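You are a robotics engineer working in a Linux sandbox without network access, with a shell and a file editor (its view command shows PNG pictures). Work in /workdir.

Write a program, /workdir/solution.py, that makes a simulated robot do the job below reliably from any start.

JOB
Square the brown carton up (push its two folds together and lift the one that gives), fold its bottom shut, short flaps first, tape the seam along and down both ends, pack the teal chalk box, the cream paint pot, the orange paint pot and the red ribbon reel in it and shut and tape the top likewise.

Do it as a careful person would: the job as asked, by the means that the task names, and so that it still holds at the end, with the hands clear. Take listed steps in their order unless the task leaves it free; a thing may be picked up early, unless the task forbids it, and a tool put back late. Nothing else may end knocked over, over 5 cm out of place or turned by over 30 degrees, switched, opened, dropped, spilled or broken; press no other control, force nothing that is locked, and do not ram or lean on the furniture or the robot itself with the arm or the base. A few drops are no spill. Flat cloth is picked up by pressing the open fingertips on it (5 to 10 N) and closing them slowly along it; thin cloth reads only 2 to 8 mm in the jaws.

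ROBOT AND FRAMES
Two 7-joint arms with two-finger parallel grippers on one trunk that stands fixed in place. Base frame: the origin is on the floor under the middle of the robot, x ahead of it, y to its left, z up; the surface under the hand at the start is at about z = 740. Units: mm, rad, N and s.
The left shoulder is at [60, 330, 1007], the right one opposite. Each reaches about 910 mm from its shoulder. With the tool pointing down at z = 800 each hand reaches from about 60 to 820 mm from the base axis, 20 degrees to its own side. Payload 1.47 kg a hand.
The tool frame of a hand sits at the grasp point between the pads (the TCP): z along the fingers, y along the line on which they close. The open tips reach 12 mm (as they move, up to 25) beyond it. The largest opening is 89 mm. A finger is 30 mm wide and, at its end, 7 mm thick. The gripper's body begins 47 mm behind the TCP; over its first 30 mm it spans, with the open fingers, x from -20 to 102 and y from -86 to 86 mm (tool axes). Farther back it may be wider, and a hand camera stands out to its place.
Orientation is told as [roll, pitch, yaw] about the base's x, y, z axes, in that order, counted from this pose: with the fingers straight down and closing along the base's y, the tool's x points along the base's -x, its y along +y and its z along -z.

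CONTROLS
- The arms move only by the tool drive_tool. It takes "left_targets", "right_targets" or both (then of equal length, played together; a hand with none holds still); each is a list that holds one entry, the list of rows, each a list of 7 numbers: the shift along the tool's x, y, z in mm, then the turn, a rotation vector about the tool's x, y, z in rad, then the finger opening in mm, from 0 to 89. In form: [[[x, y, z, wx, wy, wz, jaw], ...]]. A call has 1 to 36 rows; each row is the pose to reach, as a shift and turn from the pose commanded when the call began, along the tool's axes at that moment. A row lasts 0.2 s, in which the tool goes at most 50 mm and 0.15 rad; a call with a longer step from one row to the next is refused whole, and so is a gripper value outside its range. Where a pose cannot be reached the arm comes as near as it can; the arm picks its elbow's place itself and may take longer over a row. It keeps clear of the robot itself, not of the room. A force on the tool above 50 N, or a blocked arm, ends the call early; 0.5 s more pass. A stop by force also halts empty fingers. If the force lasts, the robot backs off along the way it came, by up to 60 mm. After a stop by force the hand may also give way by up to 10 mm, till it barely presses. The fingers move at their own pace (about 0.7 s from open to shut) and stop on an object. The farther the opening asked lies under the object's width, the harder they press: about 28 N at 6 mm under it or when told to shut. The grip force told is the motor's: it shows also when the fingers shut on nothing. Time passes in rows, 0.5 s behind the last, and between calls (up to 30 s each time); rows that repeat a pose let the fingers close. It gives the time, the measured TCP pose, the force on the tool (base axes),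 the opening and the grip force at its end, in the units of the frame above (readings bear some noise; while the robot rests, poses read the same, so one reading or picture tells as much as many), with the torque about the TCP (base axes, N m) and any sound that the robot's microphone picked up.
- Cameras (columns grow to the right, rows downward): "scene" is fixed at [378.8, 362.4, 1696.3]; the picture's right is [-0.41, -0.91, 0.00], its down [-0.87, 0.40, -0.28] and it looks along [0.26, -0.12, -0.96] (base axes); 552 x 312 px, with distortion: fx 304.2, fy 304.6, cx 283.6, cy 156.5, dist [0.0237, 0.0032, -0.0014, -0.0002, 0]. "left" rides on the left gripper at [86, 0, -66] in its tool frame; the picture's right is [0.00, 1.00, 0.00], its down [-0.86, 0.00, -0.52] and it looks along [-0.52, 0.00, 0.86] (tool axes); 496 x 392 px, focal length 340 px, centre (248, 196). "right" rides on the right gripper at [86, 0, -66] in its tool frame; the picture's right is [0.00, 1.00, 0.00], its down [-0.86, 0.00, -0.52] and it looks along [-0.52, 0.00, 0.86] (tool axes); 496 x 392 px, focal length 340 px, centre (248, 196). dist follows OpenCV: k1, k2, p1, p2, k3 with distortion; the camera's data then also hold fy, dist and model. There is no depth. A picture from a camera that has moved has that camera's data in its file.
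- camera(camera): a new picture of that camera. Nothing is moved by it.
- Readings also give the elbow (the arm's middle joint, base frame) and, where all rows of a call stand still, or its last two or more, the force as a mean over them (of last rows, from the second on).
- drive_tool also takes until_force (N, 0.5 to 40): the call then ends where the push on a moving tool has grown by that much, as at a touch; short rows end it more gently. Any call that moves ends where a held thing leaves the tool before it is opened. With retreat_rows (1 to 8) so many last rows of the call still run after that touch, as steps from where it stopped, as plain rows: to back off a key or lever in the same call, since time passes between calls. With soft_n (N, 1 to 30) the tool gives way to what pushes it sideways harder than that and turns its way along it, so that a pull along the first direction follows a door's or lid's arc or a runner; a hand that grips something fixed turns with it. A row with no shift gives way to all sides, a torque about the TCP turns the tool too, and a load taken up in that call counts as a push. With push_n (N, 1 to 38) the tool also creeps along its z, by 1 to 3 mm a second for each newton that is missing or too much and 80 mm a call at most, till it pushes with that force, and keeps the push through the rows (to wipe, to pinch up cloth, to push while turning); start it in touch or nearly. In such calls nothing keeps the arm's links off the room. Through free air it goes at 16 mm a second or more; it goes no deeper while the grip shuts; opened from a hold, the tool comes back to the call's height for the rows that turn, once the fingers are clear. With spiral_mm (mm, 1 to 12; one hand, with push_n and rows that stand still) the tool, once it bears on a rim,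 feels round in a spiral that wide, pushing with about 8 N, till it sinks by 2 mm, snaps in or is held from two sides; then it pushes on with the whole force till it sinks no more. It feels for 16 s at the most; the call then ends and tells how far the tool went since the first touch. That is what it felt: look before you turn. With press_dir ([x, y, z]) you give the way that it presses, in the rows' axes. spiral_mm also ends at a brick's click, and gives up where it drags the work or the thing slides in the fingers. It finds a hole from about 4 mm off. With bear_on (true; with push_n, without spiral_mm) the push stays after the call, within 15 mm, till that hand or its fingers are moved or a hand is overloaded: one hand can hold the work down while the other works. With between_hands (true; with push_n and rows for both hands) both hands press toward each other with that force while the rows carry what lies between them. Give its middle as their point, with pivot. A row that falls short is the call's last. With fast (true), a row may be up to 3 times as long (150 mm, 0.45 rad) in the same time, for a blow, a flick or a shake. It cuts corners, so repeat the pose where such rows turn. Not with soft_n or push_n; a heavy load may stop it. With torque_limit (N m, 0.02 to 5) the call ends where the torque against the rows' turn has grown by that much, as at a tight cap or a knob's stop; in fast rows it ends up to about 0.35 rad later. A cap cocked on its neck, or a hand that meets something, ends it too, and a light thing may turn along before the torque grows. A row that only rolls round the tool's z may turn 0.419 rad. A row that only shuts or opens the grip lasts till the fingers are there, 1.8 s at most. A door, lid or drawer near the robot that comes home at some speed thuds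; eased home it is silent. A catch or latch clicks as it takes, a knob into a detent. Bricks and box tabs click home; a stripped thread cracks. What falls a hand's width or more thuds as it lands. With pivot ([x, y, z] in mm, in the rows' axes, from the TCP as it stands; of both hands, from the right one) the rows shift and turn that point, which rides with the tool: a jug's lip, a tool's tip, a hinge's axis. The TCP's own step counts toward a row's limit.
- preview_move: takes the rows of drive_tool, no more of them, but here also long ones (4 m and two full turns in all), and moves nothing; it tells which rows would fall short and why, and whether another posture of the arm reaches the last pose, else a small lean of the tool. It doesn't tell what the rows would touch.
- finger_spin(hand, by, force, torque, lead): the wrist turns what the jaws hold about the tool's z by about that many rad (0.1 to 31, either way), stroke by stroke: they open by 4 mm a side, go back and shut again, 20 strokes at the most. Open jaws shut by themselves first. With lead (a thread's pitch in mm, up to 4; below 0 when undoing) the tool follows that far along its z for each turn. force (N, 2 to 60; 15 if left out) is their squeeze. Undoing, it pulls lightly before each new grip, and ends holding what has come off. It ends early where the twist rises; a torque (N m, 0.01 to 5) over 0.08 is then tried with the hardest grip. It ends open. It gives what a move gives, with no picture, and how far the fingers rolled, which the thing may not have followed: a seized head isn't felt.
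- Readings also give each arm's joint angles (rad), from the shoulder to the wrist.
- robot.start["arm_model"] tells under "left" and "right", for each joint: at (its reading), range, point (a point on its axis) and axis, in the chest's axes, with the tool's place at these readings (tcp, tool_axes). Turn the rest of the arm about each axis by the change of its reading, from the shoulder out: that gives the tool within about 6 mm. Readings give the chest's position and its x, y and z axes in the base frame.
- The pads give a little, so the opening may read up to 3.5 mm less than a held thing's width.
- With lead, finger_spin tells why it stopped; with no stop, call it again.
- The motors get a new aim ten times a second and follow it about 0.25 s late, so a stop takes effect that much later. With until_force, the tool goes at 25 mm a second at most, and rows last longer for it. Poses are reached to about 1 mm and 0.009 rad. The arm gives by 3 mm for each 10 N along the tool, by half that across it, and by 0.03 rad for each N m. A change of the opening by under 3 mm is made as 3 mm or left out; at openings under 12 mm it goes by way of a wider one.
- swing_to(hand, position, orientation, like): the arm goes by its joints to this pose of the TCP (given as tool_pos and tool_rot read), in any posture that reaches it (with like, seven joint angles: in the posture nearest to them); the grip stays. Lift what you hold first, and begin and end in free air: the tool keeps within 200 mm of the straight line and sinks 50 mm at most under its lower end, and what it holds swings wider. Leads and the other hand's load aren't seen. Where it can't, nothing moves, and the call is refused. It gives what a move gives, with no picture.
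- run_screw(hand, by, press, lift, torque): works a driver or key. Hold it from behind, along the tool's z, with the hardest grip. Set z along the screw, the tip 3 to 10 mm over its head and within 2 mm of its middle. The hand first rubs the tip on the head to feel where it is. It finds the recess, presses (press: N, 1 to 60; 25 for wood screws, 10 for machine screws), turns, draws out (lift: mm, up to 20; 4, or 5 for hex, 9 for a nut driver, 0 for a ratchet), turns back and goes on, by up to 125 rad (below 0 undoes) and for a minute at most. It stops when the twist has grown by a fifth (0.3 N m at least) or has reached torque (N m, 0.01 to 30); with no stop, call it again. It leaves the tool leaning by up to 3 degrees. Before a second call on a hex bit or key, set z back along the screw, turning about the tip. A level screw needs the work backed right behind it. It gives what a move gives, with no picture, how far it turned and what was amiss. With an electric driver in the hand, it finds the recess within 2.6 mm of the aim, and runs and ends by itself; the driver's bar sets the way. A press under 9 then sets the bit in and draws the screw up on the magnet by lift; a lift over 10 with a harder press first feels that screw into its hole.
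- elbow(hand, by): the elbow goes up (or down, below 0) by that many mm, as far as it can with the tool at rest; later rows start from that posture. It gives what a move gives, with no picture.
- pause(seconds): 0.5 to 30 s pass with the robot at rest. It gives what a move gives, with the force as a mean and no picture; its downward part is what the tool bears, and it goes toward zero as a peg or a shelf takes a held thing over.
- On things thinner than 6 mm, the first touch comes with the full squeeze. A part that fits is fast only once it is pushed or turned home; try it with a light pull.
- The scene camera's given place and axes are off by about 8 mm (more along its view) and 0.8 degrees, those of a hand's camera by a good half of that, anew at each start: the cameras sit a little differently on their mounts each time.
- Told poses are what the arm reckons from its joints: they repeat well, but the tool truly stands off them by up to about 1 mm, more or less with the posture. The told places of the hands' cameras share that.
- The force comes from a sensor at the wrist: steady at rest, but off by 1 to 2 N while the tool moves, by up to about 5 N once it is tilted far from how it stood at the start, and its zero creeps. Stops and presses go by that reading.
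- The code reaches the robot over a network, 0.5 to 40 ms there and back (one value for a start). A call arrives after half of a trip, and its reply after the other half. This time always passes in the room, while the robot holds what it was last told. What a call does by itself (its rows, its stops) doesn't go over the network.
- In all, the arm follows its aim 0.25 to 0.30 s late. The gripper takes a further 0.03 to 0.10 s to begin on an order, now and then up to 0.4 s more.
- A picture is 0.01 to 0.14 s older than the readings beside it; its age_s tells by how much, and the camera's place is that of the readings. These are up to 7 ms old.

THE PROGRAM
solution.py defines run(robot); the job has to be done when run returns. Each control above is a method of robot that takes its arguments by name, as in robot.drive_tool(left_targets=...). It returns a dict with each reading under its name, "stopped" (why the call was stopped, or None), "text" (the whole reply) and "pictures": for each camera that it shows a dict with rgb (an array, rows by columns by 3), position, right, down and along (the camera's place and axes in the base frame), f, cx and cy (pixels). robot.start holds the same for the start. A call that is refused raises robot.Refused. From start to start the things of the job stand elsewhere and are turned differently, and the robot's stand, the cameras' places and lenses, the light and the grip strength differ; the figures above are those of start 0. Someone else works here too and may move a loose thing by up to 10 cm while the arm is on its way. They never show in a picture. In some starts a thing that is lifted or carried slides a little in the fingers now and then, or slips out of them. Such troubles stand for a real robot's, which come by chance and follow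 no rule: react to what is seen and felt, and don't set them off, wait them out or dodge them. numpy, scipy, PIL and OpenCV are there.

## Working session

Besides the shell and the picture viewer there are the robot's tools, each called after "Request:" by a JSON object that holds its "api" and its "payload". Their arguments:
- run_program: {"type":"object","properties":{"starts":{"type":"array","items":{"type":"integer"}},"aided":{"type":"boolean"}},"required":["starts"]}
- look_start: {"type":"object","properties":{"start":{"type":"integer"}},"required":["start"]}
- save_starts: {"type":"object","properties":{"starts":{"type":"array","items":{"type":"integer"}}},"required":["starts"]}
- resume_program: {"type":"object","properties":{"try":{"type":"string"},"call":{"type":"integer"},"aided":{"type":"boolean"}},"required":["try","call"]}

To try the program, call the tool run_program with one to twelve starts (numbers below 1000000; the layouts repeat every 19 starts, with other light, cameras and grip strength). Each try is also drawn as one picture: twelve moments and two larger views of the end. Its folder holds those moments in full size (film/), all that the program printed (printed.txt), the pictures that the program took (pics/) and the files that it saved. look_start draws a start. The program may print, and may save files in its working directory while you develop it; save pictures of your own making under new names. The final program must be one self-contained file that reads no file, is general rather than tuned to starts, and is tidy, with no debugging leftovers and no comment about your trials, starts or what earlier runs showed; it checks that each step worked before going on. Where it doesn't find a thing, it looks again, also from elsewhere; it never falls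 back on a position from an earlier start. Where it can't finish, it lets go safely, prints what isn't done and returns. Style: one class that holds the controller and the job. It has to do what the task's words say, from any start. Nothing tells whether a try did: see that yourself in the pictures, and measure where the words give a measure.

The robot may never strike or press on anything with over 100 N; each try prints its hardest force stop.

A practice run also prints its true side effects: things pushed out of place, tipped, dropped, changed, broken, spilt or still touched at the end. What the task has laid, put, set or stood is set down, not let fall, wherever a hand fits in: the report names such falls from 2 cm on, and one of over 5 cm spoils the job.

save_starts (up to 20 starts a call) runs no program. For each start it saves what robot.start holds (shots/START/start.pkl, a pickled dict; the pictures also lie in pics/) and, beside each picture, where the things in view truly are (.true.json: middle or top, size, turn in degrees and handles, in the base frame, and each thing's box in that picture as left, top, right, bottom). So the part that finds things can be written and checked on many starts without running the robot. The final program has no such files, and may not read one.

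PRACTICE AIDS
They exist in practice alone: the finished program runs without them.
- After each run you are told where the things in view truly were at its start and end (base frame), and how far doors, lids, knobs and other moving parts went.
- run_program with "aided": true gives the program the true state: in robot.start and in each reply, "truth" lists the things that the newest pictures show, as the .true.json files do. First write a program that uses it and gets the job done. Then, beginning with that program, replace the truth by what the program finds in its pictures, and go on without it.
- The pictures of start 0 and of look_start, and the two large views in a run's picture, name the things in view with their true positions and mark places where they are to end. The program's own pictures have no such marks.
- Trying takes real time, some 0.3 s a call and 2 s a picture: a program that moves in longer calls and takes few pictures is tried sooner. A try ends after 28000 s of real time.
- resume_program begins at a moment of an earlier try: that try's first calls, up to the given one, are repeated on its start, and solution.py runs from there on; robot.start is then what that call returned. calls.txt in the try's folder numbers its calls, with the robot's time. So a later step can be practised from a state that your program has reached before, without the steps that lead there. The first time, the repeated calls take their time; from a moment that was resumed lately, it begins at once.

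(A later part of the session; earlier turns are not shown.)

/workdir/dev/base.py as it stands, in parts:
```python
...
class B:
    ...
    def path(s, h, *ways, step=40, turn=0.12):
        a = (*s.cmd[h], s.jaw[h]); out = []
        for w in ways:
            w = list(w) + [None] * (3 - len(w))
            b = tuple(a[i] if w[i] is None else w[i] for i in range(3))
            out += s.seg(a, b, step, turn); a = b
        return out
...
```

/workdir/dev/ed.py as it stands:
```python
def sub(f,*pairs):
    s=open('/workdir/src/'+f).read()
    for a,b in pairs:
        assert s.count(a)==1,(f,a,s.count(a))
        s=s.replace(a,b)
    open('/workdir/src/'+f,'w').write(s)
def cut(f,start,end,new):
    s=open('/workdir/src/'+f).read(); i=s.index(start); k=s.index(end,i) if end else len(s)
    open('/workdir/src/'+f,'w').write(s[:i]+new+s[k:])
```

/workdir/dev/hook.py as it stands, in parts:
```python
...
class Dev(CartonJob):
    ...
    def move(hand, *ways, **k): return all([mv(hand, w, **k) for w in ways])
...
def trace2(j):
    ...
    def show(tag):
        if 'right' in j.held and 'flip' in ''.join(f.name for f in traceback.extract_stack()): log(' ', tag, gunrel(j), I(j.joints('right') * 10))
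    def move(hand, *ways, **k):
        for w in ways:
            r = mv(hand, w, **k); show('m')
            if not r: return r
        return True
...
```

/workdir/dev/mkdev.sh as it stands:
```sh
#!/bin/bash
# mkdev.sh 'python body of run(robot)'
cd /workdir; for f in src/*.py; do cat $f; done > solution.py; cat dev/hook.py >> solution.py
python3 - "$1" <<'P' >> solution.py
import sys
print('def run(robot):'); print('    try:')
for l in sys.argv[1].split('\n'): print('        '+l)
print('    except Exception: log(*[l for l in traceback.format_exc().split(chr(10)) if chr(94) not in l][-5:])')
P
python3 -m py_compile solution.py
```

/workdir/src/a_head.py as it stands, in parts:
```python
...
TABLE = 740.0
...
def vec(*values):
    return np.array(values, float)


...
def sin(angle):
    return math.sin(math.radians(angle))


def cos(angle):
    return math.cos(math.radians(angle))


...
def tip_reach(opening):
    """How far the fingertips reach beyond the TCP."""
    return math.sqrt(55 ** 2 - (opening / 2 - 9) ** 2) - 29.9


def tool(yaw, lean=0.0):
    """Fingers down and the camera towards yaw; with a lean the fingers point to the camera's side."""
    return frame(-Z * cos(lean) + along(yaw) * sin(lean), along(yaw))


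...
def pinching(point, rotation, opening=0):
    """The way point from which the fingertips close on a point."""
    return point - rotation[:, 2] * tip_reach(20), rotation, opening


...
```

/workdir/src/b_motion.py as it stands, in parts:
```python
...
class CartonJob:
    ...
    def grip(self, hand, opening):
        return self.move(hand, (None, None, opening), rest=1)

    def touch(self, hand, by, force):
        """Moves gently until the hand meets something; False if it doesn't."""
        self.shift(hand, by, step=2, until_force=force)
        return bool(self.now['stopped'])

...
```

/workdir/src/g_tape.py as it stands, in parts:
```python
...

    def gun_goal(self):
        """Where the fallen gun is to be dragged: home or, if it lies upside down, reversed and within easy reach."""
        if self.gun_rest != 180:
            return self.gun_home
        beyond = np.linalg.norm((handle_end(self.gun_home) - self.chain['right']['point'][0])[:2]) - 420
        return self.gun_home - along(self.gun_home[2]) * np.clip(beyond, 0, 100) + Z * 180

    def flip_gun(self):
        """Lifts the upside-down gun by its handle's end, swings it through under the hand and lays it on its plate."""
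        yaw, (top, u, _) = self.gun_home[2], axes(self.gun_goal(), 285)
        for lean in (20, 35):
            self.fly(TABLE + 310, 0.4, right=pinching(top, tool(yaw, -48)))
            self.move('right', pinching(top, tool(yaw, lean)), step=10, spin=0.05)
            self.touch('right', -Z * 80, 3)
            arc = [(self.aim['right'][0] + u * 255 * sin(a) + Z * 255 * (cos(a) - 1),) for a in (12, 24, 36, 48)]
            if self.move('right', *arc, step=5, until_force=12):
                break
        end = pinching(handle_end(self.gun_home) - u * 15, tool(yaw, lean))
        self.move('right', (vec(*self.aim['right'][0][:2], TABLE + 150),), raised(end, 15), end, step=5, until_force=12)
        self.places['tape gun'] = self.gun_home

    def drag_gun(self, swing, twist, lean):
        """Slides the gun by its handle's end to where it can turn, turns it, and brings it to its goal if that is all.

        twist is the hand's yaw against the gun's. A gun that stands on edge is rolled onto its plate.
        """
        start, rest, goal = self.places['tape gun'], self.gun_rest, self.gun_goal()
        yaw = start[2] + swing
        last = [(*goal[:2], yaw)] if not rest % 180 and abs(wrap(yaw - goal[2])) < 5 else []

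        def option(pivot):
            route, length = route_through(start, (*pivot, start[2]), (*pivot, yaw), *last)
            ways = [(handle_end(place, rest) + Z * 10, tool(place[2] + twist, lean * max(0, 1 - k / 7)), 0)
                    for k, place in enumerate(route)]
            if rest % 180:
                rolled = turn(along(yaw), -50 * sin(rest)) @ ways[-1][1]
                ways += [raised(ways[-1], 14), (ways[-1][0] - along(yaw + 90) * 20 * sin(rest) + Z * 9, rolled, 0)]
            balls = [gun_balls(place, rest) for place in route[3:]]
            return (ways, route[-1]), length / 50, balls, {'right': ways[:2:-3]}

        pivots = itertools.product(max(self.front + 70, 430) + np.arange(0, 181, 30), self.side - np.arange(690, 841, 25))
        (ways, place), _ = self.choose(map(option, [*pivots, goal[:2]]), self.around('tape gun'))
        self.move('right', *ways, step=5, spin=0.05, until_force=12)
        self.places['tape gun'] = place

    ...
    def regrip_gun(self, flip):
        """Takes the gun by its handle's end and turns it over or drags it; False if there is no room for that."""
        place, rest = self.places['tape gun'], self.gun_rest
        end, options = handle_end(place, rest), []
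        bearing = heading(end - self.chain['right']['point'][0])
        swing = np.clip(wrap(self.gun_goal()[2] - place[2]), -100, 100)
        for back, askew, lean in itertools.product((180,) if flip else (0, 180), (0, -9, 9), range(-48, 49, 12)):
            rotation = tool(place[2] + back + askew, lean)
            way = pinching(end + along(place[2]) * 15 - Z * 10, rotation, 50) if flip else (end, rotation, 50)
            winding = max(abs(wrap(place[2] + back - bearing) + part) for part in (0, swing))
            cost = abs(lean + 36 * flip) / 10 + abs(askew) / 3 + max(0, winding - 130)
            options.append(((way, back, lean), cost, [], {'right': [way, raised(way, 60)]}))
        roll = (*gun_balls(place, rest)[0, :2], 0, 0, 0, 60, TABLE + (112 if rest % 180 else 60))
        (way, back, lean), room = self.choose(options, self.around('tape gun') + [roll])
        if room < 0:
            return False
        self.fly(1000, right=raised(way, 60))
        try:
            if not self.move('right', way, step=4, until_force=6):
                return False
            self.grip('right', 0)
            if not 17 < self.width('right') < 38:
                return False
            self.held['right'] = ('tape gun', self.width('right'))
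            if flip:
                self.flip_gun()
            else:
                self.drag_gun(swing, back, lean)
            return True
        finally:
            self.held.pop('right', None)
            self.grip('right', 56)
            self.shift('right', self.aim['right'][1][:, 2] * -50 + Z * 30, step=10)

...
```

Request:
{"api": "run_program", "payload": {"starts": [20,23,28,33], "aided": true}}

```text
start 20: the program ran to its end; ended at 1091 s after 579 calls; force stops 0; side effects: none; picture: runs/083_start20/film.png
truly, at the start (base frame, mm): brown carton middle [499.0, 70.0, 742.0], turned -94.0 degrees; teal chalk box middle [579.0, 355.0, 752.0], turned 55.0 degrees; brown carton inside top [457.0, 73.0, 819.0], turned -94.0 degrees; cream paint pot middle [490.0, 285.0, 767.0], turned 79.0 degrees; orange paint pot middle [388.0, 333.0, 767.0], turned 154.0 degrees; red ribbon reel middle [592.0, 251.0, 755.0], turned 109.0 degrees; brown carton back wall middle [487.0, -80.0, 751.0], turned to 178.0 degrees (shut 90.0, open 0.0); brown carton back top flap middle [573.0, -86.0, 751.0], turned to 0.0 degrees (shut 90.0, open 0.0); brown carton front top flap middle [585.0, 63.0, 742.0], turned to -0.0 degrees (shut 90.0, open 0.0); brown carton left wall middle [502.0, 105.0, 748.0], turned to 2.0 degrees (shut 90.0, open 0.0); brown carton left top flap middle [584.0, 98.0, 748.0], turned to 0.0 degrees (shut 90.0, open 0.0); brown carton right wall middle [484.0, -115.0, 744.0], turned to 2.0 degrees (shut 90.0, open 0.0); brown carton back bottom flap middle [401.0, -73.0, 751.0], turned to 0.0 degrees (shut 90.0, open 0.0); brown carton right top flap middle [567.0, -121.0, 744.0], turned to -0.0 degrees (shut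 90.0, open 0.0); brown carton front bottom flap middle [413.0, 76.0, 742.0], turned to -0.0 degrees (shut 90.0, open 0.0); brown carton left bottom flap middle [420.0, 111.0, 748.0], turned to 0.0 degrees (shut 90.0, open 0.0)
truly, at the end (base frame, mm): brown carton middle [423.0, 16.0, 864.0], turned -12.0 degrees; cream paint pot middle [490.0, 285.0, 767.0], turned 79.0 degrees; red ribbon reel middle [592.0, 251.0, 755.0], turned 109.0 degrees; brown carton back bottom flap middle [445.0, 143.0, 941.0], turned to 40.0 degrees (shut 90.0, open 0.0); red tape gun middle [455.0, -304.0, 769.0], turned 13.0 degrees; brown carton left bottom flap middle [365.0, 108.0, 909.0], turned to 88.2 degrees (shut 90.0, open 0.0); brown carton front bottom flap middle [429.0, 44.0, 938.0], turned to 47.9 degrees (shut 90.0, open 0.0); brown carton back wall middle [451.0, 167.0, 864.0], turned to 88.1 degrees (shut 90.0, open 0.0); brown carton right bottom flap middle [509.0, 74.0, 909.0], turned to 88.5 degrees (shut 90.0, open 0.0); red rose pick middle [425.0, -507.0, 777.0], turned -27.0 degrees; brown carton left wall middle [328.0, 115.0, 864.0], turned to 91.9 degrees (shut 90.0, open 0.0); orange pumpkin pick middle [500.0, -508.0, 782.0], turned -121.0 degrees; yellow taper candle middle [572.0, -508.0, 807.0], turned -90.0 degrees; orange pumpkin pick middle [428.0, -580.0, 782.0], turned 20.0 degrees; green hydrangea pick middle [500.0, -580.0, 783.0], turned 67.0 degrees; brown carton back top flap middle [451.0, 167.0, 778.0], turned to 0.1 degrees (shut 90.0, open 0.0)
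truly, parts that move: brown carton back wall turns from 90 (shut) to 0 (open) degrees: 178 at the start, 45 to 178 on the way, 88.1 at the end; brown carton back top flap turns from 90 (shut) to 0 (open) degrees: 0 at the start, 0 to 1.3 on the way, 0.1 at the end; brown carton front top flap turns from 90 (shut) to 0 (open) degrees: -0 at the start, -1.1 to 1.3 on the way, 1.3 at the end; brown carton left wall turns from 90 (shut) to 0 (open) degrees: 2 at the start, 2 to 135 on the way, 91.9 at the end; brown carton left top flap turns from 90 (shut) to 0 (open) degrees: 0 at the start, 0 to 0 on the way, 0 at the end; brown carton right wall turns from 90 (shut) to 0 (open) degrees: 2 at the start, 2 to 135 on the way, 91.9 at the end; brown carton back bottom flap turns from 90 (shut) to 0 (open) degrees: 0 at the start, 0 to 81.7 on the way, 40 at the end; brown carton right top flap turns from 90 (shut) to 0 (open) degrees: -0 at the start, -0 to -0 on the way, -0 at the end

start 23: the program ran to its end; ended at 1054 s after 534 calls; force stops 0; side effects: none; picture: runs/083_start23/film.png
truly, at the start (base frame, mm): brown carton middle [496.0, 41.0, 742.0], turned -127.0 degrees; teal chalk box middle [490.0, 272.0, 752.0], turned -6.0 degrees; brown carton inside top [462.0, 67.0, 819.0], turned -127.0 degrees; cream paint pot middle [356.0, 326.0, 767.0], turned -21.0 degrees; orange paint pot middle [438.0, 367.0, 767.0], turned -102.0 degrees; red ribbon reel middle [629.0, 274.0, 755.0], turned 124.0 degrees; brown carton back wall middle [406.0, -78.0, 751.0], turned to 178.0 degrees (shut 90.0, open 0.0); brown carton back top flap middle [474.0, -130.0, 751.0], turned to 0.0 degrees (shut 90.0, open 0.0); brown carton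 left wall middle [517.0, 69.0, 748.0], turned to 2.0 degrees (shut 90.0, open 0.0); brown carton back bottom flap middle [337.0, -26.0, 751.0], turned to 0.0 degrees (shut 90.0, open 0.0); brown carton front top flap middle [565.0, -11.0, 742.0], turned to -0.0 degrees (shut 90.0, open 0.0); brown carton left top flap middle [583.0, 20.0, 748.0], turned to 0.0 degrees (shut 90.0, open 0.0); brown carton front bottom flap middle [427.0, 93.0, 742.0], turned to -0.0 degrees (shut 90.0, open 0.0); brown carton left bottom flap middle [451.0, 119.0, 748.0], turned to 0.0 degrees (shut 90.0, open 0.0); red tape gun middle [535.0, -307.0, 769.0], turned 0.0 degrees
truly, at the end (base frame, mm): brown carton middle [485.0, -30.0, 864.0], turned -12.0 degrees; teal chalk box middle [490.0, 272.0, 752.0], turned -6.0 degrees; brown carton inside top [501.0, 45.0, 906.0], turned -12.0 degrees; cream paint pot middle [356.0, 326.0, 767.0], turned -21.0 degrees; orange paint pot middle [438.0, 367.0, 767.0], turned -102.0 degrees; red ribbon reel middle [629.0, 274.0, 755.0], turned 124.0 degrees; brown carton back bottom flap middle [512.0, 96.0, 941.0], turned to 41.2 degrees (shut 90.0, open 0.0); red tape gun middle [536.0, -309.0, 769.0], turned 1.0 degrees; brown carton left bottom flap middle [429.0, 61.0, 911.0], turned to 86.3 degrees (shut 90.0, open 0.0); brown carton front bottom flap middle [491.0, -4.0, 939.0], turned to 44.7 degrees (shut 90.0, open 0.0); brown carton back wall middle [518.0, 120.0, 864.0], turned to 90.0 degrees (shut 90.0, open 0.0); brown carton right bottom flap middle [573.0, 29.0, 911.0], turned to 86.5 degrees (shut 90.0, open 0.0); red rose pick middle [475.0, -507.0, 777.0], turned -27.0 degrees; orange pumpkin pick middle [550.0, -508.0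, 782.0], turned -121.0 degrees; brown carton left wall middle [392.0, 69.0, 864.0], turned to 90.0 degrees (shut 90.0, open 0.0); yellow taper candle middle [622.0, -508.0, 807.0], turned -90.0 degrees
truly, parts that move: brown carton back wall turns from 90 (shut) to 0 (open) degrees: 178 at the start, 45 to 178 on the way, 90 at the end; brown carton back top flap turns from 90 (shut) to 0 (open) degrees: 0 at the start, 0 to 1.6 on the way, 0.2 at the end; brown carton left wall turns from 90 (shut) to 0 (open) degrees: 2 at the start, 2 to 135 on the way, 90 at the end; brown carton back bottom flap turns from 90 (shut) to 0 (open) degrees: 0 at the start, 0 to 82.7 on the way, 41.2 at the end; brown carton front top flap turns from 90 (shut) to 0 (open) degrees: -0 at the start, -0.6 to 1 on the way, 1 at the end; brown carton left top flap turns from 90 (shut) to 0 (open) degrees: 0 at the start, 0 to 0 on the way, 0 at the end; brown carton front bottom flap turns from 90 (shut) to 0 (open) degrees: -0 at the start, -0 to 83 on the way, 44.7 at the end; brown carton left bottom flap turns from 90 (shut) to 0 (open) degrees: 0 at the start, 0 to 89.8 on the way, 86.3 at the end

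start 28: the program ran to its end; ended at 992 s after 505 calls; force stops 0; side effects: none; picture: runs/083_start28/film.png
truly, at the start (base frame, mm): brown carton middle [517.0, 126.0, 742.0], turned -73.0 degrees; teal chalk box middle [580.0, 365.0, 752.0], turned -41.0 degrees; brown carton inside top [476.0, 114.0, 818.0], turned -73.0 degrees; cream paint pot middle [493.0, 488.0, 767.0], turned 61.0 degrees; orange paint pot middle [457.0, 347.0, 767.0], turned 48.0 degrees; red ribbon reel middle [688.0, 369.0, 755.0], turned 82.0 degrees; brown carton back bottom flap middle [477.0, -42.0, 751.0], turned to 0.0 degrees (shut 90.0, open 0.0); brown carton back wall middle [560.0, -17.0, 751.0], turned to 178.0 degrees (shut 90.0, open 0.0); brown carton front bottom flap middle [434.0, 102.0, 742.0], turned to 0.0 degrees (shut 90.0, open 0.0); brown carton left bottom flap middle [428.0, 136.0, 748.0], turned to 0.0 degrees (shut 90.0, open 0.0); brown carton left wall middle [507.0, 160.0, 748.0], turned to 2.0 degrees (shut 90.0, open 0.0); brown carton back top flap middle [642.0, 7.0, 751.0], turned to 0.0 degrees (shut 90.0, open 0.0); brown carton front top flap middle [599.0, 151.0, 742.0], turned to 0.0 degrees (shut 90.0, open 0.0); brown carton left top flap middle [586.0, 184.0, 748.0], turned to 0.0 degrees (shut 90.0, open 0.0); red tape gun middle [582.0, -243.0, 769.0], turned 8.0 degrees; carton leaflet middle [846.0, 78.0, 873.0], turned -82.0 degrees
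truly, at the end (base frame, mm): brown carton middle [476.0, -31.0, 864.0], turned -13.0 degrees; teal chalk box middle [580.0, 365.0, 752.0], turned -41.0 degrees; brown carton inside top [494.0, 44.0, 906.0], turned -13.0 degrees; cream paint pot middle [493.0, 488.0, 767.0], turned 61.0 degrees; brown carton back bottom flap middle [506.0, 94.0, 941.0], turned to 41.5 degrees (shut 90.0, open 0.0); brown carton front bottom flap middle [483.0, -5.0, 939.0], turned to 45.5 degrees (shut 90.0, open 0.0); red tape gun middle [584.0, -244.0, 769.0], turned 8.0 degrees; brown carton left bottom flap middle [422.0, 61.0, 910.0], turned to 86.6 degrees (shut 90.0, open 0.0); brown carton right bottom flap middle [566.0, 27.0, 911.0], turned to 86.4 degrees (shut 90.0, open 0.0); brown carton back wall middle [512.0, 118.0, 864.0], turned to 90.2 degrees (shut 90.0, open 0.0); brown carton right wall middle [603.0, 18.0, 864.0], turned to 89.8 degrees (shut 90.0, open 0.0); brown carton left wall middle [385.0, 69.0, 864.0], turned to 89.8 degrees (shut 90.0, open 0.0); red rose pick middle [525.0, -457.0, 777.0], turned -27.0 degrees; orange pumpkin pick middle [600.0, -458.0, 782.0], turned -121.0 degrees; brown carton front top flap middle [477.0, -30.0, 778.0], turned to 1.4 degrees (shut 90.0, open 0.0); yellow taper candle middle [672.0, -458.0, 807.0], turned -90.0 degrees
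truly, parts that move: brown carton back bottom flap turns from 90 (shut) to 0 (open) degrees: 0 at the start, 0 to 83.4 on the way, 41.5 at the end; brown carton back wall turns from 90 (shut) to 0 (open) degrees: 178 at the start, 45 to 178 on the way, 90.2 at the end; brown carton front bottom flap turns from 90 (shut) to 0 (open) degrees: 0 at the start, -0.2 to 84.2 on the way, 45.5 at the end; brown carton left bottom flap turns from 90 (shut) to 0 (open) degrees: 0 at the start, 0 to 91.9 on the way, 86.6 at the end; brown carton left wall turns from 90 (shut) to 0 (open) degrees: 2 at the start, 2 to 135 on the way, 89.8 at the end; brown carton back top flap turns from 90 (shut) to 0 (open) degrees: 0 at the start, -0.1 to 1.7 on the way, 0 at the end; brown carton front top flap turns from 90 (shut) to 0 (open) degrees: 0 at the start, -0.7 to 1.4 on the way, 1.4 at the end; brown carton left top flap turns from 90 (shut) to 0 (open) degrees: 0 at the start, 0 to 0 on the way, 0 at the end

start 33: the program ran to its end; ended at 1334 s after 691 calls; force stops 0; side effects: none; picture: runs/083_start33/film.png
truly, at the start (base frame, mm): brown carton middle [396.0, 70.0, 742.0], turned -58.0 degrees; teal chalk box middle [463.0, 308.0, 752.0], turned 37.0 degrees; brown carton inside top [361.0, 48.0, 818.0], turned -58.0 degrees; cream paint pot middle [396.0, 430.0, 767.0], turned 81.0 degrees; orange paint pot middle [563.0, 366.0, 767.0], turned 0.0 degrees; red ribbon reel middle [356.0, 346.0, 755.0], turned 35.0 degrees; brown carton left wall middle [378.0, 100.0, 748.0], turned to 2.0 degrees (shut 90.0, open 0.0); brown carton left bottom flap middle [308.0, 56.0, 748.0], turned to 0.0 degrees (shut 90.0, open 0.0); brown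 carton front bottom flap middle [323.0, 24.0, 742.0], turned to 0.0 degrees (shut 90.0, open 0.0); brown carton left top flap middle [447.0, 144.0, 748.0], turned to 0.0 degrees (shut 90.0, open 0.0); brown carton front top flap middle [469.0, 116.0, 742.0], turned to 0.0 degrees (shut 90.0, open 0.0); brown carton back wall middle [476.0, -56.0, 751.0], turned to 178.0 degrees (shut 90.0, open 0.0); brown carton back bottom flap middle [403.0, -102.0, 751.0], turned to 0.0 degrees (shut 90.0, open 0.0); brown carton back top flap middle [549.0, -10.0, 751.0], turned to 0.0 degrees (shut 90.0, open 0.0)
truly, at the end (base frame, mm): brown carton middle [424.0, -2.0, 864.0], turned -14.0 degrees; teal chalk box middle [463.0, 308.0, 752.0], turned 37.0 degrees; brown carton inside top [442.0, 72.0, 906.0], turned -14.0 degrees; cream paint pot middle [396.0, 430.0, 767.0], turned 81.0 degrees; red ribbon reel middle [356.0, 346.0, 755.0], turned 35.0 degrees; brown carton back bottom flap middle [454.0, 123.0, 941.0], turned to 40.4 degrees (shut 90.0, open 0.0); red tape gun middle [480.0, -296.0, 769.0], turned 30.0 degrees; brown carton left bottom flap middle [370.0, 90.0, 911.0], turned to 86.3 degrees (shut 90.0, open 0.0); brown carton front bottom flap middle [430.0, 24.0, 939.0], turned to 45.7 degrees (shut 90.0, open 0.0); brown carton back wall middle [459.0, 147.0, 864.0], turned to 89.9 degrees (shut 90.0, open 0.0); brown carton right bottom flap middle [513.0, 55.0, 910.0], turned to 86.7 degrees (shut 90.0, open 0.0); red rose pick middle [425.0, -507.0, 777.0], turned -27.0 degrees; brown carton left wall middle [333.0, 99.0, 864.0], turned to 90.1 degrees (shut 90.0, open 0.0); orange pumpkin pick middle [500.0, -508.0, 782.0], turned -121.0 degrees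; yellow taper candle middle [572.0, -508.0, 807.0], turned -90.0 degrees; orange pumpkin pick middle [428.0, -580.0, 782.0], turned 20.0 degrees
truly, parts that move: brown carton left wall turns from 90 (shut) to 0 (open) degrees: 2 at the start, 2 to 135 on the way, 90.1 at the end; brown carton left bottom flap turns from 90 (shut) to 0 (open) degrees: 0 at the start, 0 to 91.2 on the way, 86.3 at the end; brown carton front bottom flap turns from 90 (shut) to 0 (open) degrees: 0 at the start, 0 to 84.5 on the way, 45.7 at the end; brown carton left top flap turns from 90 (shut) to 0 (open) degrees: 0 at the start, 0 to 0 on the way, 0 at the end; brown carton front top flap turns from 90 (shut) to 0 (open) degrees: 0 at the start, -0.5 to 1.8 on the way, 1.8 at the end; brown carton back wall turns from 90 (shut) to 0 (open) degrees: 178 at the start, 45 to 178 on the way, 89.9 at the end; brown carton back bottom flap turns from 90 (shut) to 0 (open) degrees: 0 at the start, 0 to 81.1 on the way, 40.4 at the end; brown carton back top flap turns from 90 (shut) to 0 (open) degrees: 0 at the start, 0 to 1.2 on the way, 0.1 at the end
```

```bash
cd /workdir; for s in 20 23 28 33; do echo == $s; grep -v "find \|find_carton\|check_carton\|OK$\|survey\|place_for\|take_folds\|carry\|fold_flaps\|drag_gun\|^  [mf] " runs/083_start$s/log.txt | cut -c1-120; done; grep "^  [mf] " runs/083_start28/log.txt | head -24 | cut -c1-125
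```

```text
== 20
  #207 STOP flip_gun<regrip_gun stopped in row 28 (right hand): the held thing left the tool; the commanded pose is now 
#207 flip_gun RAISED Slipped('the tape gun slipped out of the hand') 0.25 0.41 C[423  16 864] y-12 t90 bB=40 fB=48 lB=88
  #209 SHORT regrip_gun<reverse right row 6 (row 6: the arm is stretched; short by 5.0 mm and 0.0 rad)
#209 let_go
  #209 SWING right [ 1  9  2  3 -3 27 -1] [ 0  9  5  4 -4 27  0] [ 1  9  3  4 -3 27 -1]
  #210 SWING right [ 1  9  3  4 -3 27 -1] [ 0  9  5  4 -4 27  0] [ 1  9  3  4 -3 27 -1]
  #212 SWING right [ 1  9  3  4 -3 27 -1] [ 2  9  0  5 -1 26 -2] [ 1  9  2  5 -2 26 -1]
#262 flip_gun 0 (array([ 467, -333,  770]), 14.0, 178) C[423  16 864] y-12 
REVERSED
  #345 SHORT flip_gun<regrip_gun right row 4 (row 4: the arm would meet the robot's body; short by 6.0 mm and 0.0 rad)
#345 flip_gun 180 (array([ 362, -308,  837]), 13.0, 30) C[423  16 864] y-12 
#361 slide 0 (array([ 401, -278,  769]), 26.0, 0) C[423  16 864] y-12 
#398 fetch_gun 0 (array([ 460, -301,  769]), 15.0, 0) C[423  16 864] y-12 
#471 flip_gun 0 (array([ 466, -333,  770]), 14.0, 179) C[423  16 864] y-12 
REVERSED
  #547 STOP flip_gun<regrip_gun stopped in row 11 (right hand): the held thing left the tool; the commanded pose is now 
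#547 flip_gun RAISED Slipped('the tape gun slipped out of the hand') 0.14 0.04 C[423  16 864] y-12 t90 bB=40 fB=48 lB=88
#549 let_go
#569 flip_gun 180 (array([ 456, -301,  776]), 13.0, 3) C[423  16 864] y-12 
#579 fetch_gun 0 (array([ 455, -304,  769]), 13.0, 0) C[423  16 864] y-12 
== 23
  #209 SHORT flip_gun<regrip_gun right row 30 (row 30: the arm is stretched; short by 5.0 mm and 0.0 rad)
#218 flip_gun 0 (array([ 538, -340,  771]), 0.0, 178) C[485 -30 864] y-12 
REVERSED
  #295 SHORT flip_gun<regrip_gun right row 30 (row 30: the arm is stretched; short by 5.0 mm and 0.0 rad)
#304 flip_gun 180 (array([ 538, -308,  776]), 0.0, 3) C[485 -30 864] y-12 
#310 fetch_gun 0 (array([ 536, -310,  769]), 0.0, 0) C[485 -30 864] y-12 
  #373 STOP flip_gun<regrip_gun stopped in row 6 (right hand): the held thing left the tool; the commanded pose is now t
#373 flip_gun RAISED Slipped('the tape gun slipped out of the hand') 0.12 0.37 C[485 -30 864] y-12 t90 bB=41 fT=1 lB=86 
#375 let_go
  #384 SHORT flip_gun<regrip_gun right row 30 (row 30: the arm is stretched; short by 4.0 mm and 0.0 rad)
#393 flip_gun 0 (array([ 537, -341,  770]), 0.0, 178) C[485 -30 864] y-12 
REVERSED
  #466 SHORT flip_gun<regrip_gun right row 30 (row 30: the arm is stretched; short by 5.0 mm and 0.0 rad)
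  #467 STOP flip_gun<regrip_gun stopped in row 11 (right hand): the held thing left the tool; the commanded pose is now 
#467 flip_gun RAISED Slipped('the tape gun slipped out of the hand') 0.13 0.05 C[485 -30 864] y-12 t90 bB=41 fB=45 lB=86
#469 let_go
#534 fetch_gun 0 (array([ 536, -309,  769]), 1.0, 0) C[485 -30 864] y-12 
== 28
  #14 SWING left [ 2  0  2 23 -1  7  4] [-1  0  5 23 -1  7  4] [ 2  0  2 23 -1  7  4]
  #208 STOP flip_gun<regrip_gun stopped in row 10 (right hand): the held thing left the tool; the commanded pose is now 
#208 flip_gun RAISED Slipped('the tape gun slipped out of the hand') 0.15 0.31 C[476 -31 864] y-13 t90 bB=42 fB=46 fT=1 
#210 let_go
  #250 SHORT flip_gun<regrip_gun right row 33 (row 33: the arm is stretched; short by 10.0 mm and 0.0 rad)
#259 flip_gun 0 (array([ 593, -276,  770]), 7.0, 179) C[476 -31 864] y-13 
REVERSED
  #330 SHORT flip_gun<regrip_gun right row 33 (row 33: the arm is stretched; short by 9.0 mm and 0.0 rad)
#339 flip_gun 180 (array([ 587, -242,  776]), 7.0, 3) C[476 -31 864] y-13 
#345 fetch_gun 0 (array([ 584, -245,  769]), 6.0, 0) C[476 -31 864] y-13 
  #409 SHORT flip_gun<regrip_gun right row 33 (row 33: the arm is stretched; short by 10.0 mm and 0.0 rad)
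#418 flip_gun 0 (array([ 590, -275,  771]), 8.0, 178) C[476 -31 864] y-13 
REVERSED
  #490 SHORT flip_gun<regrip_gun right row 33 (row 33: the arm is stretched; short by 10.0 mm and 0.0 rad)
#499 flip_gun 180 (array([ 586, -242,  776]), 7.0, 3) C[476 -31 864] y-13 
#505 fetch_gun 0 (array([ 584, -244,  769]), 8.0, 0) C[476 -31 864] y-13 
== 33
  #5 SWING left [-2 -1  4 18  0 14 18] [ 2 -1  1 18  0 14 18] [ 0 -1  2 18  0 14 18]
#215 flip_gun 0 (array([ 498, -324,  772]), 31.0, 178) C[424  -2 864] y-14 
REVERSED
  #289 STOP flip_gun<regrip_gun stopped in row 20 (right hand): the held thing left the tool; the commanded pose is now 
  #289 flip_gun<reg S l[ 400  260 1100] F[-0.4 -0.1  0.3] w89 r[ 562 -264 1050] F[0.4 0.2 0.1] w0 thud C[424  -2 864] y-
#289 flip_gun RAISED Slipped('the tape gun slipped out of the hand') 0.19 0.42 C[424  -2 864] y-14 t90 bB=40 fB=46 lB=86
#291 let_go
#350 flip_gun 180 (array([ 301, -400,  770]), -149.0, 179) C[424  -2 864] y-14 
  #393 STOP flip_gun<regrip_gun stopped in row 21 (right hand): the held thing left the tool; the commanded pose is now 
  #393 flip_gun<reg S l[ 416  216 1161] F[-0.9 -0.4  0.1] w89 r[ 566 -261 1051] F[ 0.4 -0.1  0.1] w0 thud C[424  -2 864]
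#393 flip_gun RAISED Slipped('the tape gun slipped out of the hand') 0.05 0.07 C[424  -2 864] y-14 t90 bB=40 fB=46 lB=86
#395 let_go
#414 slide 180 (array([ 449, -305,  767]), -156.0, 176) C[424  -2 864] y-14 
#466 flip_gun 180 (array([ 299, -400,  772]), -150.0, 176) C[424  -2 864] y-14 
#524 flip_gun 180 (array([ 477, -295,  777]), 30.0, 3) C[424  -2 864] y-14 
#532 fetch_gun 0 (array([ 474, -298,  769]), 30.0, 0) C[424  -2 864] y-14 
#602 flip_gun 0 (array([ 499, -324,  771]), 31.0, 178) C[424  -2 864] y-14 
REVERSED
#685 flip_gun 180 (array([ 481, -294,  776]), 30.0, 3) C[424  -2 864] y-14 
#691 fetch_gun 0 (array([ 480, -296,  769]), 30.0, 0) C[424  -2 864] y-14 
  m z40 al -119 ac 2 rho 88 tips [(-132, -24), (-104, -23)] tilt 2 F[-1  0 -4] w21.9 [ 1  1  0 25  0  5  0]
  m z41 al -120 ac 3 rho 88 tips [(-133, -23), (-105, -22)] tilt 2 F[ 0  0 -3] w21.9 [ 1  1  1 26  0  5  0]
  m z41 al -119 ac 3 rho 87 tips [(-132, -23), (-104, -22)] tilt 2 F[ 1  0 -3] w21.9 [ 1  1  1 26  0  5  0]
  m z41 al -119 ac 3 rho 87 tips [(-132, -23), (-104, -22)] tilt 2 F[ 0  0 -3] w21.9 [ 1  0  1 26  0  5  0]
  m z41 al -119 ac 3 rho 87 tips [(-132, -23), (-104, -22)] tilt 2 F[ 0  0 -3] w21.9 [ 1  0  1 27  0  5  1]
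  m z41 al -120 ac 3 rho 87 tips [(-132, -23), (-104, -22)] tilt 2 F[ 0  0 -3] w21.9 [ 1  0  1 27  0  4  1]
  m z41 al -119 ac 2 rho 87 tips [(-132, -23), (-104, -22)] tilt 2 F[ 0  0 -3] w21.9 [ 1 -1  1 28  0  4  1]
  m z41 al -119 ac 2 rho 87 tips [(-132, -24), (-104, -22)] tilt 2 F[ 1  0 -3] w21.9 [ 1 -1  1 28  0  4  1]
  m z41 al -119 ac 2 rho 88 tips [(-132, -23), (-104, -22)] tilt 2 F[ 0  0 -3] w21.9 [ 1 -1  1 28  0  4  3]
  m z42 al -119 ac 3 rho 87 tips [(-131, -23), (-104, -21)] tilt 2 F[ 0  0 -2] w21.9 [ 2 -1  2 27  0  4  6]
  m z41 al -119 ac 3 rho 87 tips [(-132, -23), (-104, -22)] tilt 2 F[ 0  0 -3] w21.9 [ 2  0  2 27  0  5  9]
  m z41 al -119 ac 4 rho 88 tips [(-132, -22), (-104, -21)] tilt 2 F[ 0  0 -2] w21.9 [ 2  1  3 26  0  5 12]
  m z40 al -119 ac 3 rho 88 tips [(-132, -22), (-104, -21)] tilt 2 F[ 0  0 -3] w21.9 [ 2  1  2 25 -1  5 15]
  m z41 al -120 ac 3 rho 88 tips [(-133, -22), (-105, -21)] tilt 2 F[ 0  0 -2] w21.9 [ 3  2  2 24 -1  5 17]
  m z40 al -120 ac 4 rho 89 tips [(-133, -21), (-105, -20)] tilt 2 F[ 0  0 -3] w21.9 [ 3  3  2 23 -1  6 20]
  m z41 al -119 ac 4 rho 88 tips [(-132, -21), (-104, -20)] tilt 2 F[ 0  0 -3] w21.9 [ 3  3  1 22 -1  6 22]
  m z40 al -120 ac -3 rho -124 tips [(-122, 25), (-145, 9)] tilt 2 F[ 0  0 -4] w21.9 [  5   3  -2  23  12   7 -23]
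  m z40 al -122 ac -5 rho -120 tips [(-122, 23), (-146, 9)] tilt 2 F[ 0  0 -4] w21.9 [  5   3  -2  24  11   6 -22]
  m z41 al -123 ac -7 rho -114 tips [(-121, 22), (-146, 10)] tilt 2 F[ 0  1 -3] w21.9 [  6   2  -2  24  10   5 -20]
  m z41 al -125 ac -7 rho -109 tips [(-120, 22), (-146, 12)] tilt 1 F[ 0  0 -3] w21.9 [  6   2  -2  24   9   5 -19]
  m z41 al -127 ac -8 rho -104 tips [(-119, 19), (-146, 13)] tilt 1 F[ 0  0 -4] w21.9 [  7   2  -2  25   7   5 -17]
  m z41 al -129 ac -9 rho -100 tips [(-119, 18), (-147, 13)] tilt 1 F[ 0  0 -3] w21.9 [  8   2  -3  25   5   5 -15]
  m z41 al -130 ac -9 rho -94 tips [(-118, 17), (-146, 15)] tilt 1 F[ 0  0 -4] w21.9 [  8   2  -3  25   3   5 -13]
  m z41 al -133 ac -10 rho -89 tips [(-118, 15), (-146, 16)] tilt 1 F[ 0  0 -4] w21.9 [  9   1  -4  25   1   5 -11]
```

```bash
cd /workdir && for s in 33 23; do echo == $s; awk '/^  f /{p=1} p{print} /flip_gun [0-9R]/{p=0}' runs/083_start$s/log.txt | grep -v SHORT | sed 's/ w2[12]\.[0-9]//; s/  */ /g; s/tips //' | cut -c1-112 | head -$([ $s = 33 ] && echo 42 || echo 32); done
```

```text
== 33
 f z301 al -129 ac 1 rho -10 [(-102, -9), (-107, 19)] tilt 33 F[ 0 1 -4] [ 0 6 4 11 -4 23 -2]
 m z308 al -131 ac 2 rho -8 [(-104, -9), (-108, 19)] tilt 101 F[ 0 1 -4] [-3 -5 3 23 4 10 -8]
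 m z280 al -130 ac 2 rho -8 [(-103, -9), (-107, 19)] tilt 102 F[ 0 1 -2] [-3 -5 3 24 4 9 -8]
 m z279 al -131 ac 2 rho -8 [(-104, -9), (-108, 19)] tilt 104 F[1 1 4] [-3 -6 2 25 4 10 -9]
 m z266 al -130 ac 5 rho 2 [(-105, -10), (-104, 18)] tilt 114 F[-1 -1 10] [ -3 -8 1 27 4 10 -10]
 m z235 al -128 ac 11 rho 19 [(-109, -10), (-100, 16)] tilt 129 F[1 1 2] [ -4 -9 0 28 4 10 -11]
 m z198 al -126 ac 14 rho 31 [(-111, -11), (-97, 13)] tilt 142 F[1 1 1] [ -4 -10 -1 29 3 10 -11]
 m z152 al -123 ac 17 rho 44 [(-115, -10), (-96, 10)] tilt 155 F[0 0 1] [ -4 -9 -1 30 3 8 -12]
 m z72 al -117 ac 21 rho 64 [(-118, -7), (-93, 5)] tilt 174 F[0 1 0] [ 0 -3 -1 29 8 3 -14]
 m z57 al -116 ac 21 rho 67 [(-119, -8), (-93, 3)] tilt 178 F[0 0 0] [ 1 -2 -2 29 9 2 -15]
#215 flip_gun 0 (array([ 498, -324, 772]), 31.0, 178) C[424 -2 864] y-14 
 f z301 al -109 ac -24 rho -74 [(-88, -4), (-115, 4)] tilt 148 F[ 1 0 -4] [ 3 6 -1 11 -2 23 -4]
 m z309 al -112 ac -25 rho -67 [(-89, -7), (-115, 4)] tilt 137 F[ 0 0 -4] [ 3 -5 -2 23 1 9 -5]
 m z228 al -111 ac -24 rho -67 [(-89, -7), (-115, 4)] tilt 137 F[ 0 0 -4] [ 3 -4 -3 25 1 7 -6]
 m z223 al -112 ac -25 rho -67 [(-89, -7), (-115, 4)] tilt 137 F[ 0 1 -4] [ 2 -6 -3 27 0 7 -6]
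 m z208 al -112 ac -24 rho -67 [(-89, -7), (-115, 4)] tilt 139 F[1 1 1] [ 1 -7 -3 28 0 8 -6]
 m z179 al -110 ac -25 rho -72 [(-89, -5), (-116, 4)] tilt 142 F[ 0 0 -4] [ 0 -9 -4 29 -1 8 -7]
 m z144 al -110 ac -24 rho -72 [(-89, -5), (-116, 4)] tilt 142 F[ 0 0 -4] [ -1 -10 -5 31 -2 8 -8]
 m z149 al -110 ac -25 rho -72 [(-89, -6), (-116, 3)] tilt 142 F[ 0 0 -4] [ -1 -10 -5 30 -1 8 -8]
 m z70 al -99 ac -25 rho -102 [(-91, 2), (-118, -4)] tilt 174 F[-1 0 2] [ 5 -3 -7 29 1 2 -9]
 m z55 al -97 ac -25 rho -108 [(-92, 4), (-118, -5)] tilt 179 F[1 0 3] [ 6 -3 -8 29 2 1 -10]
#350 flip_gun 180 (array([ 301, -400, 770]), -149.0, 179) C[424 -2 864] y-14 
 f z301 al -108 ac -17 rho -77 [(-89, 4), (-116, 10)] tilt 145 F[ 1 0 -4] [ 3 6 -1 11 -2 22 -4]
 m z308 al -110 ac -18 rho -73 [(-90, 2), (-116, 10)] tilt 143 F[ 1 0 -4] [ 3 -5 -2 24 1 9 -5]
 m z228 al -110 ac -17 rho -73 [(-89, 3), (-116, 11)] tilt 143 F[ 1 1 -4] [ 3 -4 -2 25 1 7 -6]
 m z222 al -110 ac -18 rho -73 [(-89, 2), (-116, 10)] tilt 143 F[ 0 0 -4] [ 2 -6 -3 27 1 7 -6]
 m z205 al -110 ac -17 rho -73 [(-90, 3), (-116, 11)] tilt 143 F[ 0 0 -4] [ 1 -7 -3 28 0 8 -7]
 m z178 al -110 ac -17 rho -73 [(-89, 2), (-116, 11)] tilt 143 F[ 0 0 -4] [ 0 -9 -4 29 -1 8 -7]
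 m z143 al -110 ac -18 rho -73 [(-89, 2), (-116, 10)] tilt 143 F[ 1 0 -4] [ -1 -10 -5 31 -1 8 -9]
 m z148 al -110 ac -17 rho -73 [(-89, 3), (-116, 11)] tilt 143 F[ 1 0 -4] [ -1 -10 -5 31 -1 8 -9]
 m z69 al -100 ac -17 rho -100 [(-91, 10), (-119, 5)] tilt 172 F[-1 0 0] [ 4 -3 -7 29 2 2 -9]
 m z55 al -99 ac -17 rho -105 [(-92, 11), (-119, 4)] tilt 176 F[2 1 3] [ 6 -2 -8 29 3 1 -10]
#466 flip_gun 180 (array([ 299, -400, 772]), -150.0, 176) C[424 -2 864] y-14 
 f z300 al -124 ac -14 rho -29 [(-95, -15), (-108, 10)] tilt 167 F[ 1 0 -4] [ 4 6 -3 11 -2 22 -5]
 m z307 al -124 ac -14 rho -28 [(-95, -15), (-108, 10)] tilt 98 F[ 1 1 -4] [ 4 -5 -4 23 0 9 -4]
 m z278 al -123 ac -13 rho -28 [(-95, -14), (-108, 11)] tilt 98 F[ 0 0 -2] [ 4 -5 -4 24 0 8 -4]
 m z277 al -124 ac -14 rho -27 [(-96, -15), (-109, 10)] tilt 97 F[1 1 5] [ 4 -7 -4 26 -1 9 -5]
 m z277 al -124 ac -14 rho -28 [(-95, -15), (-108, 10)] tilt 96 F[ 0 0 -1] [ 3 -7 -4 26 -1 9 -5]
 f z302 al -124 ac -13 rho -26 [(-96, -15), (-108, 10)] tilt 163 F[ 1 1 -3] [ 4 6 -2 11 -2 22 -4]
 m z305 al -124 ac -13 rho -25 [(-95, -15), (-107, 11)] tilt 80 F[ 1 0 -4] [ 4 -7 -4 26 1 6 -6]
 m z273 al -125 ac -12 rho -25 [(-96, -15), (-108, 11)] tilt 80 F[ 1 1 -2] [ 4 -6 -4 27 1 5 -6]
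 m z271 al -124 ac -14 rho -25 [(-96, -16), (-108, 10)] tilt 79 F[1 1 4] [ 3 -8 -4 28 0 6 -6]
== 23
 f z306 al -129 ac 3 rho -2 [(-104, -10), (-105, 18)] tilt 40 F[-1 1 -3] [ 1 10 -2 4 1 26 0]
 m z307 al -129 ac 3 rho -2 [(-104, -11), (-105, 17)] tilt 107 F[-1 1 -5] [ 2 -3 -1 22 -1 9 1]
 m z274 al -129 ac 2 rho -2 [(-104, -11), (-105, 17)] tilt 108 F[ 0 1 -2] [ 2 -3 -1 23 -1 8 1]
 m z272 al -129 ac 3 rho -1 [(-104, -10), (-105, 18)] tilt 109 F[1 1 3] [ 2 -5 -1 25 -1 8 1]
 m z255 al -128 ac 6 rho 9 [(-106, -12), (-101, 16)] tilt 120 F[0 1 4] [ 2 -7 -1 27 -1 8 1]
 m z227 al -127 ac 10 rho 21 [(-108, -12), (-98, 14)] tilt 132 F[0 1 2] [ 2 -8 -1 28 -1 8 2]
 m z191 al -125 ac 14 rho 33 [(-112, -12), (-97, 12)] tilt 144 F[0 1 1] [ 2 -10 -1 30 -1 8 2]
 m z151 al -123 ac 17 rho 44 [(-115, -11), (-95, 9)] tilt 155 F[0 1 0] [ 1 -10 -1 31 -1 6 2]
 m z70 al -117 ac 20 rho 64 [(-119, -8), (-94, 4)] tilt 175 F[0 0 0] [ 1 -2 -1 29 -2 0 2]
 m z55 al -116 ac 21 rho 68 [(-119, -8), (-93, 3)] tilt 178 F[0 1 0] [ 0 -1 -1 29 -2 0 2]
#218 flip_gun 0 (array([ 538, -340, 771]), 0.0, 178) C[485 -30 864] y-12 
 f z306 al -128 ac -3 rho 4 [(-104, -18), (-103, 10)] tilt 134 F[ 0 1 -4] [ 0 10 -1 4 1 26 0]
 m z308 al -129 ac -3 rho 4 [(-105, -18), (-103, 10)] tilt 67 F[ 0 1 -4] [ 1 -3 0 22 0 9 1]
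 m z262 al -129 ac -3 rho 4 [(-105, -19), (-103, 9)] tilt 66 F[ 0 0 -3] [ 1 -3 0 23 0 7 1]
 m z260 al -128 ac -3 rho 4 [(-105, -19), (-102, 9)] tilt 65 F[0 0 2] [ 1 -5 0 25 0 7 1]
 m z243 al -129 ac 1 rho 14 [(-108, -19), (-101, 8)] tilt 56 F[1 1 2] [ 1 -6 0 27 0 7 1]
 m z216 al -128 ac 4 rho 24 [(-111, -19), (-99, 6)] tilt 45 F[0 0 1] [ 1 -8 0 29 0 7 1]
 m z181 al -126 ac 8 rho 36 [(-113, -18), (-97, 5)] tilt 34 F[-1 0 1] [ 1 -10 0 30 0 8 1]
 m z152 al -124 ac 10 rho 43 [(-115, -18), (-96, 3)] tilt 26 F[-2 0 1] [ 1 -10 0 31 0 6 1]
 m z71 al -117 ac 13 rho 63 [(-118, -16), (-93, -3)] tilt 7 F[-2 0 0] [ 0 -2 0 29 -1 0 1]
 m z57 al -117 ac 14 rho 65 [(-119, -15), (-93, -3)] tilt 3 F[-1 1 1] [ 0 -1 0 29 -1 -1 1]
#304 flip_gun 180 (array([ 538, -308, 776]), 0.0, 3) C[485 -30 864] y-12 
 f z305 al -129 ac 4 rho -3 [(-103, -9), (-105, 19)] tilt 39 F[-1 1 -4] [ 1 10 -3 4 2 26 0]
 m z308 al -129 ac 3 rho -3 [(-103, -9), (-105, 19)] tilt 107 F[-1 1 -4] [ 2 -3 -2 22 -1 9 1]
 m z275 al -129 ac 3 rho -3 [(-103, -10), (-105, 18)] tilt 107 F[-1 1 -2] [ 2 -3 -2 23 -1 8 1]
 m z273 al -130 ac 4 rho -2 [(-104, -10), (-105, 18)] tilt 109 F[0 0 4] [ 2 -5 -1 25 -1 8 2]
 m z256 al -129 ac 8 rho 9 [(-106, -10), (-102, 18)] tilt 120 F[0 1 3] [ 2 -7 -1 27 -1 8 2]
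 m z227 al -127 ac 11 rho 21 [(-109, -11), (-98, 15)] tilt 132 F[-1 1 3] [ 2 -8 -1 28 -1 8 2]
 m z191 al -125 ac 14 rho 33 [(-112, -12), (-96, 12)] tilt 144 F[0 0 1] [ 2 -10 -1 30 -2 8 2]
 m z150 al -123 ac 18 rho 45 [(-115, -10), (-95, 10)] tilt 156 F[-1 1 0] [ 2 -9 -1 31 -2 6 2]
 m z69 al -117 ac 22 rho 65 [(-119, -7), (-94, 5)] tilt 175 F[-1 1 0] [ 1 -2 -2 29 -2 0 2]
 m z55 al -116 ac 22 rho 68 [(-120, -7), (-94, 4)] tilt 178 F[-2 1 2] [ 0 -1 -1 29 -3 0 2]
```

```bash
cd /workdir && cat > /tmp/e.py <<'P'
import sys; sys.path.insert(0,'dev')
from ed import *
cut('g_tape.py','    def gun_goal(self):','    def drag_gun(', '''    def gun_goal(self):
        """Where the fallen gun is to be dragged: home or, if it lies upside down, to where it is turned over."""
        return vec(self.front + 165, self.side - 810, 180) if self.gun_rest == 180 else self.gun_home

    def flip_gun(self, lean):
        """Raises the upside-down gun on its nose until it has passed the upright, and lays it on its plate."""
        start = self.aim['right'][0] + self.aim['right'][1][:, 2] * tip_reach(20)
        far = max(start[0], 600)

        def pitched(x, pitch, leaning, clear=6.0):
            height = TABLE + 255 * sin(pitch) + 26 * abs(cos(pitch)) + clear
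            return pinching(vec(x, start[1], height), tool(0, leaning), None)

        self.grip('right', 20)
        self.move('right', pitched(start[0] - 24, 25, lean), step=5)
        self.grip('right', 0)
        rising = [pitched(start[0] + (far - start[0]) * pitch / 90, pitch, lean + pitch - 25) for pitch in (40, 55, 70)]
        self.move('right', *rising, step=8, spin=0.04)
        for leaning in (lean + 80, lean + 92):
            self.move('right', pitched(far, 90, leaning, 25), step=8, spin=0.04)
            self.touch('right', -Z * 70, 3)
            clear = self.aim['right'][0][2] - pitched(far, 90, leaning, 0)[0][2]
            arc = [pitched(far - 255 * sin(a), 90 + a, leaning * (54 - a) / 42, clear * (1 - a / 54) - 26 * sin(a))
                   for a in (12, 24, 36, 48)]
            if self.move('right', *arc, step=5, spin=0.04, until_force=18):
                break
        self.move('right', *(pitched(far - 200, pitch, 0, 0) for pitch in (150, 177, 180)), step=5, until_force=12)
        self.places['tape gun'] = vec(far - 95, start[1], 0)

''')
sub('g_tape.py',
("""        for back, askew, lean in itertools.product((180,) if flip else (0, 180), (0, -9, 9), range(-48, 49, 12)):
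""","""        backs, leans = ((180,), (-42, -33, -24)) if flip else ((0, 180), range(-48, 49, 12))
        for back, askew, lean in itertools.product(backs, (0, -9, 9), leans):
"""),
("abs(lean + 36 * flip) / 10","abs(lean + 42 * flip) / 10"),
("self.flip_gun()","self.flip_gun(lean)"))
P
python3 /tmp/e.py; sed -i "s/'flip' in ''.join/'flip_gun' in ''.join/" dev/hook.py; dev/mkdev.sh "j=Dev(robot); prefix(j); trace2(j); flips(j,2)"; sed -n '/def regrip_gun/,/def roller_way/p' src/g_tape.py | head -24
```

```text
    def regrip_gun(self, flip):
        """Takes the gun by its handle's end and turns it over or drags it; False if there is no room for that."""
        place, rest = self.places['tape gun'], self.gun_rest
        end, options = handle_end(place, rest), []
        bearing = heading(end - self.chain['right']['point'][0])
        swing = np.clip(wrap(self.gun_goal()[2] - place[2]), -100, 100)
        backs, leans = ((180,), (-42, -33, -24)) if flip else ((0, 180), range(-48, 49, 12))
        for back, askew, lean in itertools.product(backs, (0, -9, 9), leans):
            rotation = tool(place[2] + back + askew, lean)
            way = pinching(end + along(place[2]) * 15 - Z * 10, rotation, 50) if flip else (end, rotation, 50)
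            winding = max(abs(wrap(place[2] + back - bearing) + part) for part in (0, swing))
            cost = abs(lean + 42 * flip) / 10 + abs(askew) / 3 + max(0, winding - 130)
            options.append(((way, back, lean), cost, [], {'right': [way, raised(way, 60)]}))
        roll = (*gun_balls(place, rest)[0, :2], 0, 0, 0, 60, TABLE + (112 if rest % 180 else 60))
        (way, back, lean), room = self.choose(options, self.around('tape gun') + [roll])
        if room < 0:
            return False
        self.fly(1000, right=raised(way, 60))
        try:
            if not self.move('right', way, step=4, until_force=6):
                return False
            self.grip('right', 0)
            if not 17 < self.width('right') < 38:
                return False
```

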